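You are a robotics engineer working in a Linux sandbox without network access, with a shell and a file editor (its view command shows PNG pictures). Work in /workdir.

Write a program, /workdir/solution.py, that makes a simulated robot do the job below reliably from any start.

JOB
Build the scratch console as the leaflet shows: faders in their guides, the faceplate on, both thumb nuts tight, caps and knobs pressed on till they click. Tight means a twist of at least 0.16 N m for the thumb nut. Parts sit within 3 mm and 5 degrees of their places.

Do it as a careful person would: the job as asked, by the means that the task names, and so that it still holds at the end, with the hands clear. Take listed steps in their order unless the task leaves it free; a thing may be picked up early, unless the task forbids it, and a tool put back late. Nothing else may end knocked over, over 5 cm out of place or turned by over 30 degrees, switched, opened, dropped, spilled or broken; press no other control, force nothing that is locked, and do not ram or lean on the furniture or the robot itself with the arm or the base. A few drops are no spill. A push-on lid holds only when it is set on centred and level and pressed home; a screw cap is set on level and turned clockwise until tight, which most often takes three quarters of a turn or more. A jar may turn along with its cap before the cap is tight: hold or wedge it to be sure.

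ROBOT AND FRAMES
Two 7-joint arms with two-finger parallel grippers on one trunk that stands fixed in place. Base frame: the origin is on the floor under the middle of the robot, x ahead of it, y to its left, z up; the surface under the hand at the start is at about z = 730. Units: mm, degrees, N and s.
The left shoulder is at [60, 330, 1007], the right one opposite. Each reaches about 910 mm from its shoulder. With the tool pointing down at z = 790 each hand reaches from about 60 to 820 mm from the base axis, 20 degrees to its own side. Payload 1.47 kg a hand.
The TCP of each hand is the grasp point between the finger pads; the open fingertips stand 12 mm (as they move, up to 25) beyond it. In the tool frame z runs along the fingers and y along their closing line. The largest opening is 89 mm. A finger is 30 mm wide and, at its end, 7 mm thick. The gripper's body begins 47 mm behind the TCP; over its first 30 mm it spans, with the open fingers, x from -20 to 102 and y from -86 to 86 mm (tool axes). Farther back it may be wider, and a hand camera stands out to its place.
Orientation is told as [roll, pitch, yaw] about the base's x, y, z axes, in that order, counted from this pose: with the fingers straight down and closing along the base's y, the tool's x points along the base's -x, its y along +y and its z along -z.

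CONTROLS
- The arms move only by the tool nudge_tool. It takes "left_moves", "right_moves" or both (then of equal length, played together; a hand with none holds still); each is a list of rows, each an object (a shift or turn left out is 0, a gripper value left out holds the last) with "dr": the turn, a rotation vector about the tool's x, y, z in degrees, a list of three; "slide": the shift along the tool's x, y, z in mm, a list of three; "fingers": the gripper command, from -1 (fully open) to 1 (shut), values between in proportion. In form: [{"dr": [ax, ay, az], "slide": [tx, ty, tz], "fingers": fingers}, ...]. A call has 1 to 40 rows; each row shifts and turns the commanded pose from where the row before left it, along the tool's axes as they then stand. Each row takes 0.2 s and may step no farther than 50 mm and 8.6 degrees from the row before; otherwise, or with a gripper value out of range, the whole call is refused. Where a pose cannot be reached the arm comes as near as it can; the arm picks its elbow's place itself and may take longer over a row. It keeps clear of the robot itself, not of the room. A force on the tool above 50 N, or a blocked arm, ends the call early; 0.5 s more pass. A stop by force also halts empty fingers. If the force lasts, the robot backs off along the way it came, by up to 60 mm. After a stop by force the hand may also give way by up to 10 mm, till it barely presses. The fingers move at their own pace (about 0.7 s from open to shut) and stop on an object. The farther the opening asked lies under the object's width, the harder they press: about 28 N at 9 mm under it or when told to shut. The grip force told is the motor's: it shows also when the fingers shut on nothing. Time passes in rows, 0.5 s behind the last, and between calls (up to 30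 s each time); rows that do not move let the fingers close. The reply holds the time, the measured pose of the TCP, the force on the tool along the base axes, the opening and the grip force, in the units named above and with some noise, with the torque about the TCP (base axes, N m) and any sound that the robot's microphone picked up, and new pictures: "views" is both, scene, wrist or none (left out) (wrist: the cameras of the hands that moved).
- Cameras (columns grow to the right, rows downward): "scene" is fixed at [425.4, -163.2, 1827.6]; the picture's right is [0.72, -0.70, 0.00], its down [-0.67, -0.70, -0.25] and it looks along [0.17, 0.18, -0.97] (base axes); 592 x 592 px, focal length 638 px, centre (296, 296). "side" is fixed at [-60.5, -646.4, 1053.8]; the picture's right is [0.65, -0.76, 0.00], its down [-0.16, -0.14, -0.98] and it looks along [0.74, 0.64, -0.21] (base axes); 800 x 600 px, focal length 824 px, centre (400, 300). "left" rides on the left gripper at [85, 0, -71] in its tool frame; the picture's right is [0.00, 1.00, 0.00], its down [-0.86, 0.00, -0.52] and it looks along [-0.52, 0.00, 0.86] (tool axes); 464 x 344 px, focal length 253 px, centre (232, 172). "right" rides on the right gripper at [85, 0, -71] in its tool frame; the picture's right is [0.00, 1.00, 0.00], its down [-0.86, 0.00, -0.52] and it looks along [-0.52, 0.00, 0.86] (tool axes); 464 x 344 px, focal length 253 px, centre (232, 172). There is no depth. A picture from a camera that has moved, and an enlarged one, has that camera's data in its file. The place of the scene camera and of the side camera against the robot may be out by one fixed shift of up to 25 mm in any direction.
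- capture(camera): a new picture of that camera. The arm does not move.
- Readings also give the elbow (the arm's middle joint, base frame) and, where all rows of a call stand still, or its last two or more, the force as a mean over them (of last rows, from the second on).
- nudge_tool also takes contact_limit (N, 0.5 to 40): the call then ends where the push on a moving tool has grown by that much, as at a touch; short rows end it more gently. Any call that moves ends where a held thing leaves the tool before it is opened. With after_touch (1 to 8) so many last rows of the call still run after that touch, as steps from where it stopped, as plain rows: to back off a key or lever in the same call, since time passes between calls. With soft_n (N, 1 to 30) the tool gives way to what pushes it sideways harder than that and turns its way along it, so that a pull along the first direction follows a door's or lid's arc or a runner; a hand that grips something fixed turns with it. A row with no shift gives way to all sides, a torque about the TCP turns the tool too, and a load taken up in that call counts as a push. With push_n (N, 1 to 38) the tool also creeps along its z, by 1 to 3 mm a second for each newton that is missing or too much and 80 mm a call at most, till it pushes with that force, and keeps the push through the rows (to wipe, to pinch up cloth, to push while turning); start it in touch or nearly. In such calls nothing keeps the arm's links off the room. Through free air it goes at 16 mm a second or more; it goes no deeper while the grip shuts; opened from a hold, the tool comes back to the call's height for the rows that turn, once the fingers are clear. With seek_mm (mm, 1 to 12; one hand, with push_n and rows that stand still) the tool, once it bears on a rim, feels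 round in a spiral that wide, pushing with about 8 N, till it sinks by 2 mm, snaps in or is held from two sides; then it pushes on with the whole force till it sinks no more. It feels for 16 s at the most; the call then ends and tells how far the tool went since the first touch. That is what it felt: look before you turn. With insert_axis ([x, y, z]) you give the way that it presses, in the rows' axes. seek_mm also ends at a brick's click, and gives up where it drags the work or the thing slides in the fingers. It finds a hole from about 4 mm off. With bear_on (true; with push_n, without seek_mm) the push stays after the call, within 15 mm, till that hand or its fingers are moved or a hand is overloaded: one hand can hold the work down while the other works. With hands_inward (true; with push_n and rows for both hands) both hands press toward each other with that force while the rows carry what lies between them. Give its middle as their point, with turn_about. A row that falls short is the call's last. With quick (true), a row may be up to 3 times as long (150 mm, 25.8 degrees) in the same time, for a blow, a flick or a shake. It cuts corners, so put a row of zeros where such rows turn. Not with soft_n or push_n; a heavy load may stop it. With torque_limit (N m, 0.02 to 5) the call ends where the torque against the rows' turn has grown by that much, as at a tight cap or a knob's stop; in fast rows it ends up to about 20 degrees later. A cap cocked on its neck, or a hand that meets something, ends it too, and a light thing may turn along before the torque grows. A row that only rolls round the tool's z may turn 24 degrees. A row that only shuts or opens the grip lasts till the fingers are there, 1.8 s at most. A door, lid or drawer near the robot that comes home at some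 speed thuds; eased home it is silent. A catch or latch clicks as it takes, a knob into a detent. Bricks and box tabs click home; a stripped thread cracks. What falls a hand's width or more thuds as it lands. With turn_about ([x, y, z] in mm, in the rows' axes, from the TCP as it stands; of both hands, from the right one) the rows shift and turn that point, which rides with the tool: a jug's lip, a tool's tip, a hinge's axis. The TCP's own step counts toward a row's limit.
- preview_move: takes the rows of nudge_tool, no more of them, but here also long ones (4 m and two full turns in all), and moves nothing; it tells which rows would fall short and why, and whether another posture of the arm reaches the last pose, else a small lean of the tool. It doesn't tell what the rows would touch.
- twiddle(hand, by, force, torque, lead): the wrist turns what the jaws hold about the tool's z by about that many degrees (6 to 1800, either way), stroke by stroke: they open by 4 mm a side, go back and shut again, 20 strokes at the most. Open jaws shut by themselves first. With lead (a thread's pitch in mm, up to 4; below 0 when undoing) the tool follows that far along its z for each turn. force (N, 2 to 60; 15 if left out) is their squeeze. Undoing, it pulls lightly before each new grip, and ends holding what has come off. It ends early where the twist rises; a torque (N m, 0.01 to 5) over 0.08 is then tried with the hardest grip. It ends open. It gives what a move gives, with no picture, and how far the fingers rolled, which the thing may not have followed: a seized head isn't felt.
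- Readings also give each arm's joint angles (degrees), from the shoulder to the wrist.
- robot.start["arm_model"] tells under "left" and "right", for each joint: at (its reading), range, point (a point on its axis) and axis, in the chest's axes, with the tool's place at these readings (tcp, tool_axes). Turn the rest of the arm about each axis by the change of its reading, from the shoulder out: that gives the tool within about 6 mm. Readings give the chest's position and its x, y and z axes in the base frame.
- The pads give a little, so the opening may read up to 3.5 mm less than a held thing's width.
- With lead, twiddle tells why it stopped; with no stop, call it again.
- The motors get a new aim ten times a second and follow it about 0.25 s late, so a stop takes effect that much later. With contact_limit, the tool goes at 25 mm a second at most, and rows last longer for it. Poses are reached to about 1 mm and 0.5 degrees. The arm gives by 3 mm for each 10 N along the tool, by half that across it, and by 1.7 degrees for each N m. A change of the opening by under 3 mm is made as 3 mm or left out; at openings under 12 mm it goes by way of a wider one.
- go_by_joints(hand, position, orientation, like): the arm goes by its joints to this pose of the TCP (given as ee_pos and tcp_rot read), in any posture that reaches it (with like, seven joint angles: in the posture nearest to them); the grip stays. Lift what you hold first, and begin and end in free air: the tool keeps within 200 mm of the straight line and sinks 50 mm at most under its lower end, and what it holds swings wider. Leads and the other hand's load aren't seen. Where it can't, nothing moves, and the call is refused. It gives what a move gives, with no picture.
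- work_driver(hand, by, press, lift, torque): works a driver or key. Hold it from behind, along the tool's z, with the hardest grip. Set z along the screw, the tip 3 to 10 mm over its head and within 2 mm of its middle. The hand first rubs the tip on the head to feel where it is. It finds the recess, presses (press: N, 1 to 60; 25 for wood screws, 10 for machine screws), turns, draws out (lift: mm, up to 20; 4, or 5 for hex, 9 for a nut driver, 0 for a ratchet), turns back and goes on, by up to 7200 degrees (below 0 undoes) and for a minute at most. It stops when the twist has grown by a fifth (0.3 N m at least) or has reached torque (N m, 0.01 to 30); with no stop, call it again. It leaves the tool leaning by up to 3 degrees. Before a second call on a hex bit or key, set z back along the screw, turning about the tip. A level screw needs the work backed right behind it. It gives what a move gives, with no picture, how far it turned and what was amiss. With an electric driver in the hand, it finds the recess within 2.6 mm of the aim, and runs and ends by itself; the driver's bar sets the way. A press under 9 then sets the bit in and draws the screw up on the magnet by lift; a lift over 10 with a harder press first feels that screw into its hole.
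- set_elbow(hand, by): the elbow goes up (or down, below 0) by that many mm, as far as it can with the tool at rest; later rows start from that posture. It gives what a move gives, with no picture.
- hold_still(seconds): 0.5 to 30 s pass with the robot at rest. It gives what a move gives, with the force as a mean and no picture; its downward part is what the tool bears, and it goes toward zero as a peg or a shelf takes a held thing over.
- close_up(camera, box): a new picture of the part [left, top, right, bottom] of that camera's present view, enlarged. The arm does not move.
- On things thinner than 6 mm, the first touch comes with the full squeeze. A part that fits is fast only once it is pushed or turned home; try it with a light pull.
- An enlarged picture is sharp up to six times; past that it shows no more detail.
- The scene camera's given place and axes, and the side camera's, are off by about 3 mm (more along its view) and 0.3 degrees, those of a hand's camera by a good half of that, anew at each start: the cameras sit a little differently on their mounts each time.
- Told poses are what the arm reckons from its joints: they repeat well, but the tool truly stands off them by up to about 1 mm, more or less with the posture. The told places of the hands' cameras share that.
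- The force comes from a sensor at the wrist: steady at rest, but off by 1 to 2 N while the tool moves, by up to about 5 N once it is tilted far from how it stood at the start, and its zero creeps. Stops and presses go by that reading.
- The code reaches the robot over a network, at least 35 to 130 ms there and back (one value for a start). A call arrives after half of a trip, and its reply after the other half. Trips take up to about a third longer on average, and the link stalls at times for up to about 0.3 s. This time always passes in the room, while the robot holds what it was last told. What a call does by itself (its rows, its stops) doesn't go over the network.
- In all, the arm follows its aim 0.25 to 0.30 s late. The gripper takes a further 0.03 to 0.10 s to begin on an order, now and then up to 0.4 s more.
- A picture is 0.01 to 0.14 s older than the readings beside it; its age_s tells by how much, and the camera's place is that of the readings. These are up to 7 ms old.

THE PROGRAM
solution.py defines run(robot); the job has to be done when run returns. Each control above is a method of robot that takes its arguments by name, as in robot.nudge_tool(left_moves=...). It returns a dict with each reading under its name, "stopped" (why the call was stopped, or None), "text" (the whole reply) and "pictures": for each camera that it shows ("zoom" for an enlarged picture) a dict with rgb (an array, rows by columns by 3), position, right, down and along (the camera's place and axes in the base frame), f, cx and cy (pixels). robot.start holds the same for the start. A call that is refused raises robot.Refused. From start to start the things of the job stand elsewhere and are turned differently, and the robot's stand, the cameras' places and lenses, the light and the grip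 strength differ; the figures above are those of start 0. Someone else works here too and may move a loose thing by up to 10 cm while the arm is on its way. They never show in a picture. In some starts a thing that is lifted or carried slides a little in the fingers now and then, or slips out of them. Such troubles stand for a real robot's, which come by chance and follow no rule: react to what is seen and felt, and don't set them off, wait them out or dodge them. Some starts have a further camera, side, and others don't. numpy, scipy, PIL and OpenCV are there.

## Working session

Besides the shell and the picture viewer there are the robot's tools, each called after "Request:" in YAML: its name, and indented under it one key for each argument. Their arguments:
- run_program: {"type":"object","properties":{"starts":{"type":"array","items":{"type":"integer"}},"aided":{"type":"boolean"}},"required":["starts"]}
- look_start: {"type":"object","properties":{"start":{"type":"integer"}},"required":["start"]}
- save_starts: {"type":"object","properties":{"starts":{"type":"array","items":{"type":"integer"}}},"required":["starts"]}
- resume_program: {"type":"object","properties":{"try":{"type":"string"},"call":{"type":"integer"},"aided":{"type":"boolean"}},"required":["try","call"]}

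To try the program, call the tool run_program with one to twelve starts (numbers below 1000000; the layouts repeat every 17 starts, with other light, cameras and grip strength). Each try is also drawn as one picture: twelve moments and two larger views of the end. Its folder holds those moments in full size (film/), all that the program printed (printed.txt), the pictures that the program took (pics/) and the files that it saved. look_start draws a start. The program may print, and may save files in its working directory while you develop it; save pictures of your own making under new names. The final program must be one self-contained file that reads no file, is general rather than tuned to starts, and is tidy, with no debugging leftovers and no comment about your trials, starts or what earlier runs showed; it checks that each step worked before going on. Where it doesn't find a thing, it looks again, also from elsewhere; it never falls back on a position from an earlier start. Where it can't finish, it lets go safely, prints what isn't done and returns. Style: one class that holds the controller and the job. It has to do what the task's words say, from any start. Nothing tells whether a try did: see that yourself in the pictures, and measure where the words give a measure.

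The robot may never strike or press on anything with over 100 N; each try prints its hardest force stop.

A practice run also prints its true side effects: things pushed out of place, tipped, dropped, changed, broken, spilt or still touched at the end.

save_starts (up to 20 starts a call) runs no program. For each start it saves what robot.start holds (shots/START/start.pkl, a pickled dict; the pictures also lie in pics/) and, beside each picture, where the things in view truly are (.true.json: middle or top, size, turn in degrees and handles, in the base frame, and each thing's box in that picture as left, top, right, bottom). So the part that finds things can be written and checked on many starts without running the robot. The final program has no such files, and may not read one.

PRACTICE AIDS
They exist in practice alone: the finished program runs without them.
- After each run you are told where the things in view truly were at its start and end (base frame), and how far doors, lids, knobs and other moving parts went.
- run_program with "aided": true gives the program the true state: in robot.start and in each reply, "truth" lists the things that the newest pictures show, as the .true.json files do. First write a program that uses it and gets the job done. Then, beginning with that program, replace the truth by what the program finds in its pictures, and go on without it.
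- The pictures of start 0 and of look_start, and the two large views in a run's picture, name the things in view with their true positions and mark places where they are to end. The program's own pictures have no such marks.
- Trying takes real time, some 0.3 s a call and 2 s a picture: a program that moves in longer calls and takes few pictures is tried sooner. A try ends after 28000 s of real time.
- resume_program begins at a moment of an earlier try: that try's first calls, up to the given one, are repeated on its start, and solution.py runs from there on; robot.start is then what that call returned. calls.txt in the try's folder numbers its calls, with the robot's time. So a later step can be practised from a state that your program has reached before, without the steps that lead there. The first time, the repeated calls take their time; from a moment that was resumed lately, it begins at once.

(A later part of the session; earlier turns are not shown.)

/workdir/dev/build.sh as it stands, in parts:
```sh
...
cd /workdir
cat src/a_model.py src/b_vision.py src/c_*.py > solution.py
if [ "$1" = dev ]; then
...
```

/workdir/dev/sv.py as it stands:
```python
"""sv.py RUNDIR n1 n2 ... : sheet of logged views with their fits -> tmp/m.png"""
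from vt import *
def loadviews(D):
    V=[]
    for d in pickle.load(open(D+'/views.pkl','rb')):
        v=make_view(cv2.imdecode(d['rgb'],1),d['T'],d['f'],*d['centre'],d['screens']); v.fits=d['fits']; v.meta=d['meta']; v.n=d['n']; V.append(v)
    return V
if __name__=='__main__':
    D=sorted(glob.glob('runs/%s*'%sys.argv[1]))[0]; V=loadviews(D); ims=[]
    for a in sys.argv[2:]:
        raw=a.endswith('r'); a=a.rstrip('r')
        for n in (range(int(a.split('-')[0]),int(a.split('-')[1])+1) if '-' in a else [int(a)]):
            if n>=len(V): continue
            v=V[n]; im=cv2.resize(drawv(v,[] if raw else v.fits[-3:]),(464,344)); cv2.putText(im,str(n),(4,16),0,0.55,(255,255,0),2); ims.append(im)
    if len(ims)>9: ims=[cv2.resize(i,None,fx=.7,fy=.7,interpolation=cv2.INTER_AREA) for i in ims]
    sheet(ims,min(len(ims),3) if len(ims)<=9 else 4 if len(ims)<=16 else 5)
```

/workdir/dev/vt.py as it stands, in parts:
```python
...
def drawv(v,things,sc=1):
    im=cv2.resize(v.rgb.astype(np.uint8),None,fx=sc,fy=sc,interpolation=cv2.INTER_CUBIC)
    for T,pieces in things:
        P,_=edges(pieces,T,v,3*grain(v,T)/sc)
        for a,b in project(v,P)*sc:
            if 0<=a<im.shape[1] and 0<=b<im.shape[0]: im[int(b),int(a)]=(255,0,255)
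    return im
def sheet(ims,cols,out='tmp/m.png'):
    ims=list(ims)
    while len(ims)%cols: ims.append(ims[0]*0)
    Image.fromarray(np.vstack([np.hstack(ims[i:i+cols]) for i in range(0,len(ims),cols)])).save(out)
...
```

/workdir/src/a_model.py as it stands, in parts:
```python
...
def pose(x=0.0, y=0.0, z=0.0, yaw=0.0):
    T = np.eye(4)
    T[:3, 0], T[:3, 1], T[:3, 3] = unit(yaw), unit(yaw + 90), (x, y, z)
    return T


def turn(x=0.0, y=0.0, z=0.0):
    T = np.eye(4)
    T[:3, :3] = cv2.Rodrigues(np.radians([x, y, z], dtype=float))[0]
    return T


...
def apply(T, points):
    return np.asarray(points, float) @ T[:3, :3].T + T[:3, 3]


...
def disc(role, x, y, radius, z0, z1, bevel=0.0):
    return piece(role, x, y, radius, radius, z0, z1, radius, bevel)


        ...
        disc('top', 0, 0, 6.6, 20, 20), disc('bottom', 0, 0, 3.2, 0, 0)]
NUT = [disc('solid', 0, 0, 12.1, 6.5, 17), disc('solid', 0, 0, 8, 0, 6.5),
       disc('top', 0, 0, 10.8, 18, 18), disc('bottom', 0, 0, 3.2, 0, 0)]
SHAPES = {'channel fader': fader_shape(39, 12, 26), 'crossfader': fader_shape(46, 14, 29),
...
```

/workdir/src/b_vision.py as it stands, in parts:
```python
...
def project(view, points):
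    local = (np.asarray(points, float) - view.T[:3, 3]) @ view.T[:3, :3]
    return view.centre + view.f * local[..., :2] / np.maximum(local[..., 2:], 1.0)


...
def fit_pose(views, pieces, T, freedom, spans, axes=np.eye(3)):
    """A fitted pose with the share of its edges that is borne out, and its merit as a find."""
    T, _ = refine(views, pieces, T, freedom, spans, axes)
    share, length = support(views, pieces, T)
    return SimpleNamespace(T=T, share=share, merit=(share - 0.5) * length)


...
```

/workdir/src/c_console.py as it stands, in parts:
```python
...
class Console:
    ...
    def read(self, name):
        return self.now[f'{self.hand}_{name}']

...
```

View /workdir/tmp/m.png

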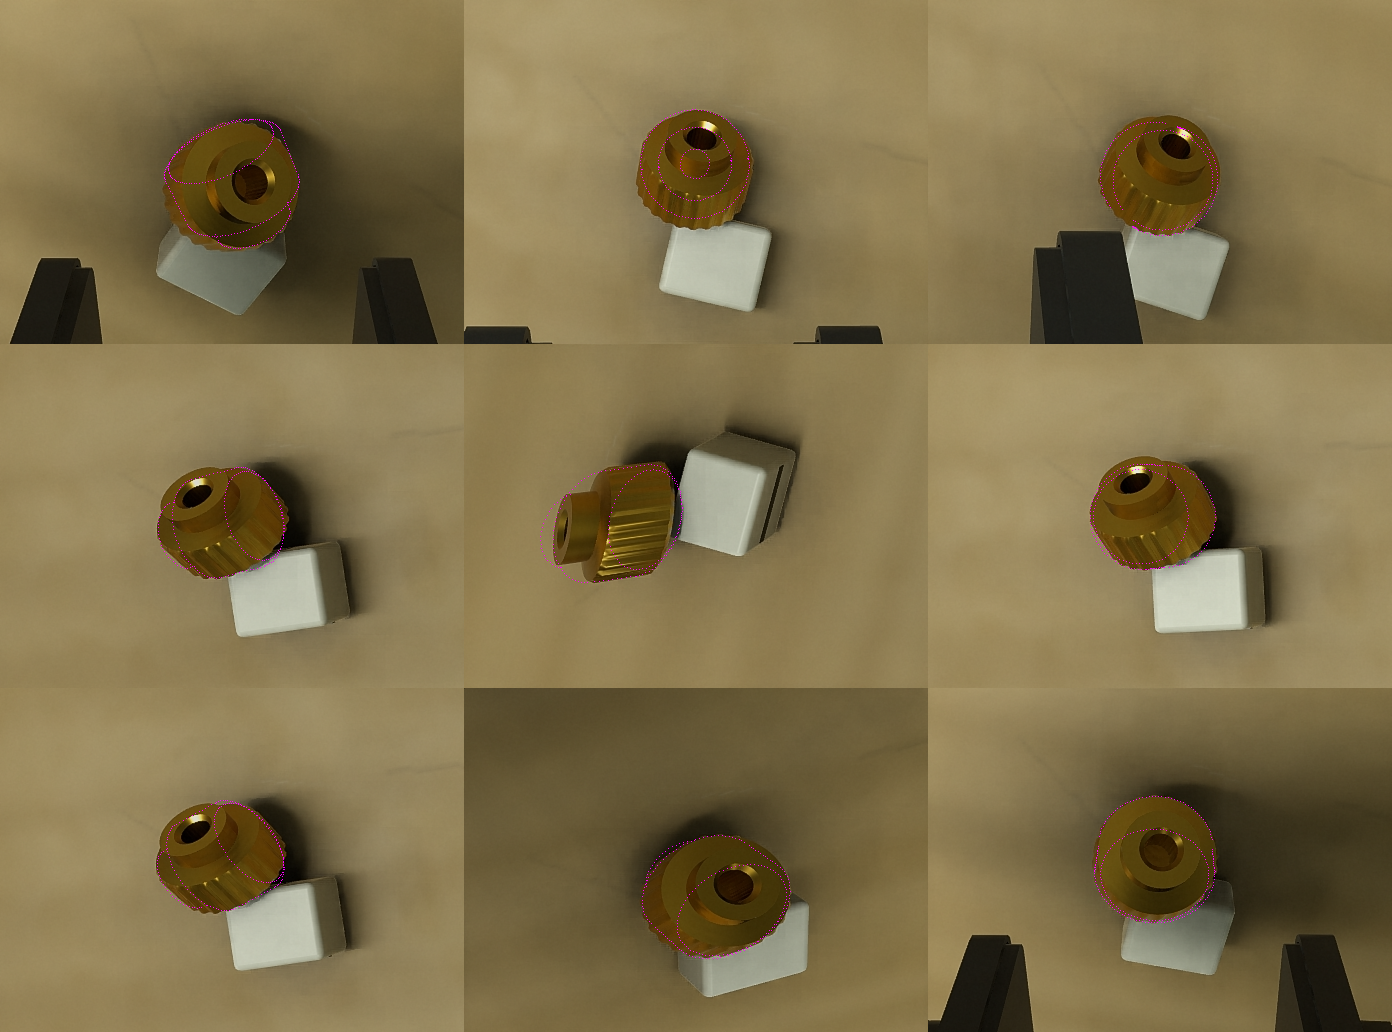

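```bash
cd /workdir && cat > dev/t11.py <<'EOF'
from sv import *
V=loadviews('runs/014_start14'); V7=loadviews('runs/014_start7'); V1=loadviews('runs/014_start1')
def nut(p):
    return [disc('solid',0,0,p['R'],p['z0'],p['z1']), disc('solid',0,0,p['rc'],0,p['zc']), disc('top',0,0,p['rt'],p['zt'],p['zt']), disc('bottom',0,0,p['rh'],0,0)]
P=dict(R=12.1,z0=7,z1=16.5,rc=7,zc=5,rt=10.6,zt=18,rh=3.2)
tv=[V[n] for n in (78,80,86,88,94,107,113,145,150)]
best=None
for az in range(0,360,20):
    R=pose(yaw=az)@turn(y=138); T=pose(585,-225,745)@R@pose(z=-9)
    f=fit_pose(tv,nut(P),T,(5,5,5,15,15,15),np.geomspace(3,.6,8))
    if best is None or f.share>best.share: best=f
print(best.share,best.T[:3,2])
groups=[(tv,best.T,(5,5,5,15,15,15))]
for v in (V7[62],V7[64],V7[67],V[69],V[71],V[162],V7[55],V7[60],V[105],V[129],V7[17]):
    groups.append(([v],v.fits[-1][0],(5,5,.2,0,0,5)))
def score(p):
    return [fit_pose(vs,nut(p),T,fr,(1.2,.8,.6,.5)).share for vs,T,fr in groups]
def tot(p):
    s=score(p); return 5*s[0]+sum(s[1:])
print(np.array(score(dict(R=12.1,z0=6.5,z1=17,rc=8,zc=6.5,rt=10.8,zt=18,rh=3.2))))
cur=tot(P)
for it in range(3):
    for k in P:
        if k=='zt': continue
        for d in (-1,-.5,-.25,.25,.5,1):
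            q=dict(P); q[k]=P[k]+d; s=tot(q)
            if s>cur: cur,P=s,q
    print(P,cur)
print(np.array(score(P)))
ims=[]
for vs,T,fr in groups[:6]+groups[7:9]:
    T=fit_pose(vs,nut(P),T,fr,(1.2,.8,.6,.5)).T
    for v in vs[3:5] if len(vs)>1 else vs:
        im=drawv(v,[(T,nut(P))],2); c=(project(v,apply(T,(0,0,9)))*2).astype(int); ims.append(np.pad(im,((300,300),(300,300),(0,0)))[c[1]+130:c[1]+470,c[0]+80:c[0]+520])
sheet(ims,3)
EOF
python3 dev/t11.py
```

```text
0.642284405982552 [-0.64  0.03 -0.77]
[0.59 0.76 0.71 0.67 0.81 0.82 0.79 0.81 0.77 0.86 0.84 0.94]
{'R': 12.35, 'z0': 6.5, 'z1': 16.5, 'rc': 7.75, 'zc': 4.25, 'rt': 10.85, 'zt': 18, 'rh': 4.2} 12.678600507001592
{'R': 12.35, 'z0': 6.5, 'z1': 16.5, 'rc': 7.5, 'zc': 5.0, 'rt': 11.1, 'zt': 18, 'rh': 4.2} 12.853184266996246
{'R': 12.35, 'z0': 6.75, 'z1': 16.75, 'rc': 7.5, 'zc': 5.0, 'rt': 11.1, 'zt': 18, 'rh': 4.2} 12.963556813756357
[0.71 0.85 0.87 0.8  0.82 0.82 0.91 0.82 0.8  0.87 0.89 0.95]
```

View /workdir/tmp/m.png

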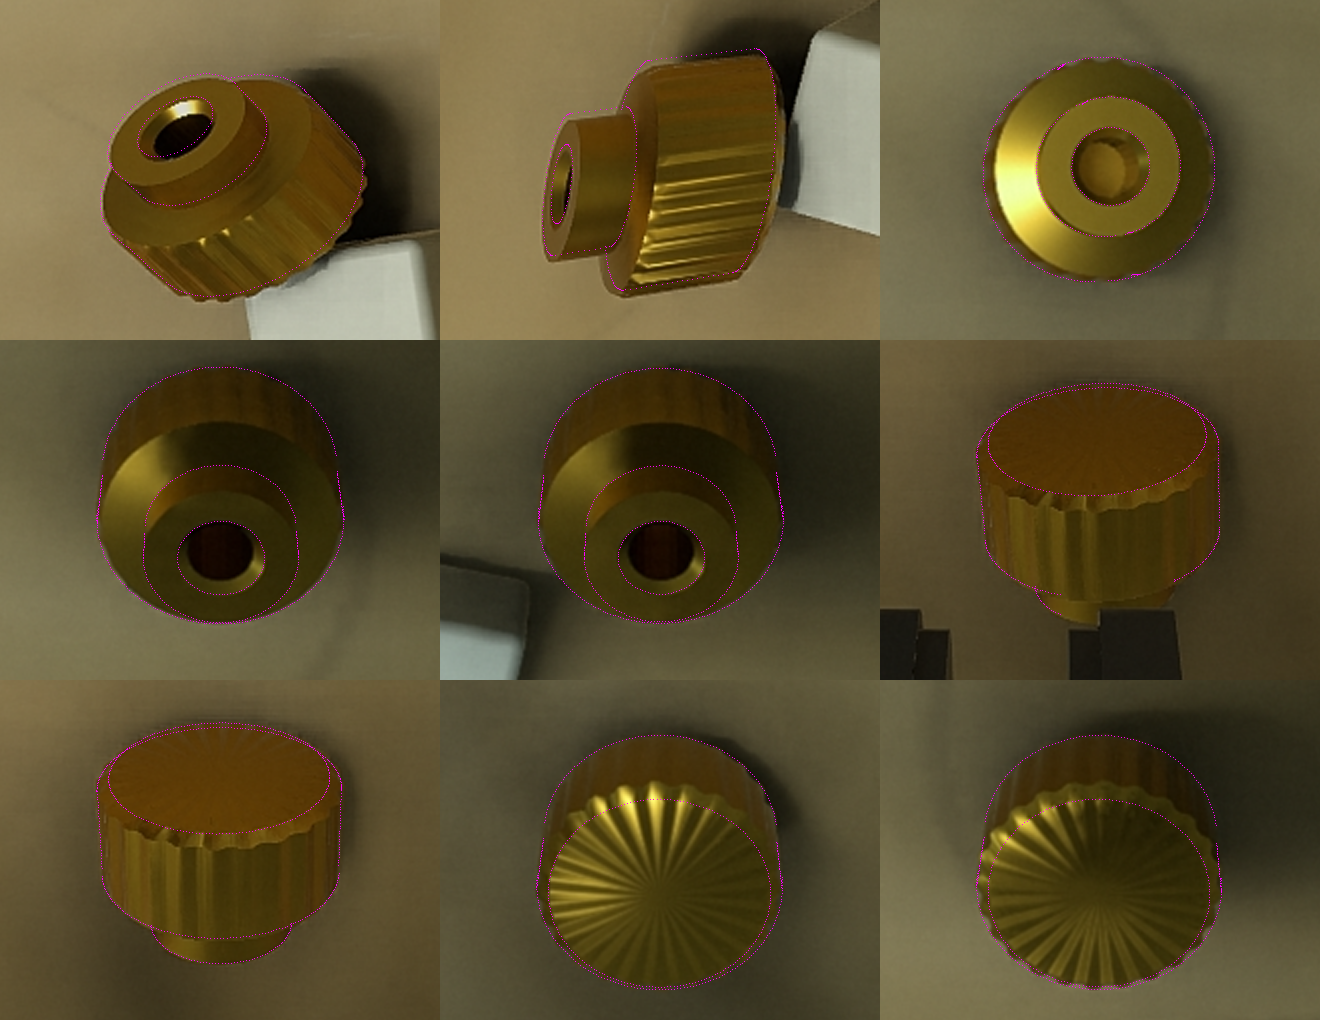

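```bash
cd /workdir && python3 - <<'EOF'
import re
s=open('src/a_model.py').read()
s=s.replace("""NUT = [disc('solid', 0, 0, 12.1, 6.5, 17), disc('solid', 0, 0, 8, 0, 6.5),
       disc('top', 0, 0, 10.8, 18, 18), disc('bottom', 0, 0, 3.2, 0, 0)]""","""NUT = [disc('solid', 0, 0, 12.3, 6.8, 16.7), disc('solid', 0, 0, 7.5, 0, 5),
       disc('block', 0, 0, 10.5, 16.7, 18), disc('top', 0, 0, 11, 18, 18),
       disc('bottom', 0, 0, 4.2, 0, 0), disc('bottom', 0, 0, 3.1, 0, 0)]""")
open('src/a_model.py','w').write(s)
EOF
for d in runs/013_start0 runs/014_*; do echo $d; grep -A1 'check_hold ->' $d/log.txt | grep -v '^--' | paste - - | sed 's/  */ /g' | awk '{print $3,$5,$(NF-1),$NF}' | tr '\n' ';'; echo; done; for d in runs/013_start0 runs/014_*; do grep -B1 'sitting ->' $d/log.txt | grep -v '^--' | paste - - | sed 's/  */ /g' | sed 's/support (\(view[0-9]*\)) <[^>]*>//; s/<.*//' | tr '\n' ';'; echo; done
```

```text
runs/013_start0
(0.31,0.64) <515.2 o23.9 t146;(0.44,0.20) <512.8 o23.9 t178;(0.21,0.80) <437.6 o28.0 t243;(0.61,0.25) <520.7 o30.0 t307;(0.94,1.86) <624.9 o23.7 t352;(0.44,0.35) <418.0 o23.9 t555;(0.92,1.81) <515.4 o22.0 t790;(0.98,1.16) <514.2 o22.0 t881;(0.46,0.57) <556.1 x-12.6 up-1.00>;(1.09,0.54) <515.2 o22.0 t912;(0.30,0.29) <556.9 x-12.6 up-1.00>;(1.06,1.20) <515.3 o22.0 t942;(0.21,0.35) <557.0 x-12.6 up-1.00>;(0.75,1.25) <515.0 o22.0 t972;(0.44,0.79) <556.6 x-12.6 up-1.00>;(1.42,0.21) <514.9 o22.0 t1054;(0.18,0.38) <556.7 x-12.6 up-1.00>;
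runs/014_start1
(0.48,0.40) (view32) 0.97 326;(2.25,0.36) (view37) 0.97 319;(0.51,0.64) (view43) 0.95 352;(1.38,0.20) (view51) 0.85 451;(1.89,0.13) (view58) 0.93 141;(2.38,0.26) (view65) 0.92 142;(2.54,0.04) (view74) 0.97 87;(2.13,0.05) (view85) 0.98 86;(2.63,0.09) (view96) 0.98 88;
runs/014_start14
(0.49,0.35) (view44) 0.94 293;(0.69,0.12) (view49) 0.96 300;(0.88,0.38) (view54) 0.95 331;(5.49,0.17) (view62) 0.84 517;(0.89,0.26) (view131) 0.95 146;(1.57,0.05) (view152) 0.68 142;(0.98,0.30) (view169) 0.93 143;(0.54,0.28) (view180) 0.99 86;(0.15,0.20) (view191) 0.99 87;(0.90,0.17) (view202) 1.00 87;(7.82,0.21) (view207) 0.79 140;(0.91,0.31) (view208) 0.85 141;(0.47,0.79) (view212) 0.96 130;(0.64,0.75) (view219) 0.99 130;(0.54,0.29) (view224) 0.90 131;
runs/014_start7
(0.99,0.23) (view32) 0.94 302;(0.68,0.55) (view39) 0.94 307;(0.34,0.39) (view44) 0.85 349;(0.65,0.38) (view52) 0.80 491;(0.46,0.22) (view57) 0.91 147;
runs/014_start9
(0.62,0.20) (view69) 0.96 313;(0.86,0.19) (view74) 0.95 311;(0.85,0.39) (view79) 0.91 344;(0.54,0.27) (view87) 0.98 453;(0.42,0.07) (view111) 0.95 147;

  0.95 375	 sitting -> channel fader;  0.97 376	 sitting -> channel fader;  0.96 411	 sitting -> crossfader;  0.80 816	 sitting -> faceplate;  0.84 167	 sitting -> thumb nut;  0.85 170	 sitting -> thumb nut;  0.94 143	 sitting -> channel cap;  0.94 143	 sitting -> channel cap;  0.99 143	 sitting -> crossfader cap;
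  0.95 367	 sitting -> channel fader;  0.94 364	 sitting -> channel fader;  0.94 408	 sitting -> crossfader;  0.88 840	 sitting -> faceplate;  0.83 165	 sitting -> thumb nut;  0.92 167	 sitting -> thumb nut;  0.97 141	 sitting -> channel cap;  0.99 140	 sitting -> channel cap;  1.00 141	 sitting -> crossfader cap;  0.95 193	 sitting -> filter knob;  0.95 192	 sitting -> master knob;  0.94 193	 sitting -> filter knob;
  0.94 376	 sitting -> channel fader;  0.97 376	 sitting -> channel fader;  0.93 400	 sitting -> crossfader;  0.80 880	 sitting -> faceplate;  0.80 168	 sitting -> thumb nut;
  0.97 376	 sitting -> channel fader;  0.95 364	 sitting -> channel fader;  0.90 408	 sitting -> crossfader;  0.92 815	 sitting -> faceplate;  0.84 169	 sitting -> thumb nut;
```

```bash
cd /workdir && for d in runs/014_*; do echo $d; grep 'seat' $d/log.txt; grep -B1 'fit_console ->' $d/log.txt | grep support | awk '{printf "%s/%s ", $5, $(NF-1)}'; echo; grep 'height ->' $d/log.txt | awk '{printf "%s ", $3}'; echo; done; grep -n -B12 'seat' runs/014_start1/log.txt | cut -c1-150 | head -40
```

```text
runs/014_start1
  seat [-1.4 -1.3 -0.1] [0.24, 0.15, 0.07]
    seat [-1.8 -0.2  3.5] [0.45, -0.07, -0.17]
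726.5/0.83 726.3/0.89 726.8/0.97 726.4/0.94 726.8/0.89 726.6/0.85 726.7/0.86 726.9/0.92 726.8/0.88 726.6/0.83 
1.61 1.61 1.61 1.61 9.01 0.50 0.50 0.50 0.83 0.83 0.83 0.83 6.78 0.27 0.27 0.27 7.97 7.77 7.77 7.77 9.09 7.09 7.09 7.09 2.05 2.05 2.05 2.05 2.41 2.41 2.41 2.41 13.31 1.69 1.69 1.69 
runs/014_start14
  seat [2.2 0.1 1.1] [0.09, 0.13, -0.05]
    seat [-1.  -0.1  2.1] [-0.12, -0.08, -0.34]
730.2/0.89 730.2/0.87 730.1/0.87 729.8/0.91 730.1/0.96 730.2/0.95 730.3/0.90 730.6/0.85 730.6/0.93 730.5/0.94 730.5/0.91 730.7/0.90 730.8/0.89 730.5/0.85 730.5/0.86 730.4/0.84 730.8/0.88 730.7/0.88 730.7/0.91 730.8/0.91 730.5/0.92 730.7/0.92 730.7/0.93 
0.42 0.42 0.42 0.42 8.13 -0.78 -0.78 -0.78 0.36 0.36 0.36 0.36 0.38 0.38 0.38 0.38 7.36 7.36 7.36 7.36 5.31 5.31 5.31 5.31 7.01 7.01 7.01 7.01 1.32 1.32 1.32 1.32 0.89 0.89 0.89 0.89 0.42 0.42 0.42 0.42 12.98 1.18 1.18 1.18 1.09 1.09 1.09 1.09 9.11 1.00 1.00 1.00 
runs/014_start7
  seat [-0.3  1.6 -0.1] [0.11, -0.29, 0.36]
    seat [2.1 0.2 1.2] [0.51, -0.24, 0.33]
728.4/0.80 728.6/0.81 729.1/0.91 728.7/0.88 728.9/0.84 729.3/0.84 
0.62 0.62 0.62 0.62 0.26 0.26 0.26 0.26 0.37 0.37 0.37 0.37 19.43 0.44 0.44 0.44 6.92 6.92 6.92 6.92 
runs/014_start9
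  seat [-0.8 -0.7 -0.6] [0.13, -0.05, -0.11]
    seat [-0.2  0.4  2.1] [0.09, 0.13, -0.44]
729.7/0.95 729.7/0.95 729.5/0.88 729.5/0.87 729.7/0.04 
8.84 -0.16 -0.16 -0.16 8.27 -0.43 -0.43 -0.43 0.57 0.57 0.57 0.57 0.34 0.34 0.34 0.34 7.92 6.83 6.83 6.83 
34-  recognise view11 [ 681.8 -272.1  730. ] 39 -> crossfader<681.0 -271.6 728.3 x115> 0.97/212
35-  recognise view12 [ 462.7 -355.6  730. ] 32 -> channel fader<462.8 -355.5 729.1 x98> 0.75/81
36-  recognise view13 [ 452.1 -107.2  730. ] 14 -> crossfader cap<457.4 -112.9 736.1 x122 t90> 0.97/58
37-  recognise view14 [ 626.8 -358.5  730. ] 14 -> thumb nut<627.1 -358.2 730.0 x0> 0.80/50
38-  recognise view15 [437.  -49.4 730. ] 14 -> filter knob<437.6 -48.2 730.0 x-0> 0.99/93
39-  recognise view16 [ 577.1 -323.5  730. ] 14 -> filter knob<578.1 -323.0 730.0 x-0> 0.95/91
40-calibrate 
41-  grip 20 -> None @<398.1 -321.1 1026.0 x-32 t30> F[ 0.  -0.1  0.2] o20.5 t65
42-  travel <512.8 -1.2 942.1 x121> @<512.3 -0.5 942.3 x122> F[-0.3  0.1  0.1] o20.5 t70 [ 28  19   9  97  -3  65 -83]
43-  travel <517.2 -28.4 909.6 x1 t30> @<517.9 -28.6 910.0 x1 t30> F[-0.2  0.1  0. ] o20.5 t75 [ 47   6 -11 128 -38  25  67]
44-  travel <594.0 -3.4 942.1 x31> @<593.8 -3.2 941.5 x32> F[ 0.1  0.1 -0.1] o20.5 t77 [32 32 -1 76  1 71  0]
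45-  travel <558.0 -76.5 942.1 x-59> @<557.2 -76.4 941.5 x-59> F[0.3 0.1 0.1] o20.5 t81 [ 40  18 -15  98   5  64  82]
46:  seat [-1.4 -1.3 -0.1] [0.24, 0.15, 0.07]
--
214-  grip 35.40 -> None @<439.0 46.8 809.1 x89> F[-0.1 -0.2  0.7] o35.2 t243
215-  sitting crossfader (0) 
216-    support (view44) <438.5 46.8 769.8 x89> 0.96 411
217-  sitting -> crossfader<438.5 46.8 769.8 x89> 
218-fit faceplate 
219-  travel <436.0 -466.9 1000.0 x-20> @<436.8 -466.5 1000.3 x-20> F[0.2 0.1 0.2] o35.2 t249 [ -3 -15 -15 126  -4  68   3]
220-  calibrate 
221-    grip 20 -> None @<436.1 467.4 999.6 x20> F[ 0.   0.1 -0.1] o19.5 t250
222-    travel <525.0 93.3 941.8 x58> @<524.8 92.5 940.9 x58> F[-0.2  0.2  0. ] o19.5 t254 [  7  12  22 107  -5  62  89]
223-    travel <504.4 80.2 908.2 x-62 t30> @<504.9 80.5 908.4 x-62 t30> F[0.1 0.2 0. ] o19.5 t259 [ -3   0  30 135  41  25 -70]
224-    travel <560.2 23.0 941.8 x-32> @<559.9 23.9 941.8 x-31> F[-0.1  0.   0. ] o19.5 t261 [ 12  25  24  90 -11  67   7]
225-    travel <481.9 21.6 941.8 x-122> @<481.7 21.3 941.6 x-122> F[0.  0.2 0. ] o19.5 t265 [  0  14  39 107 -10  62 -78]
226:    seat [-1.8 -0.2  3.5] [0.45, -0.07, -0.17]
```

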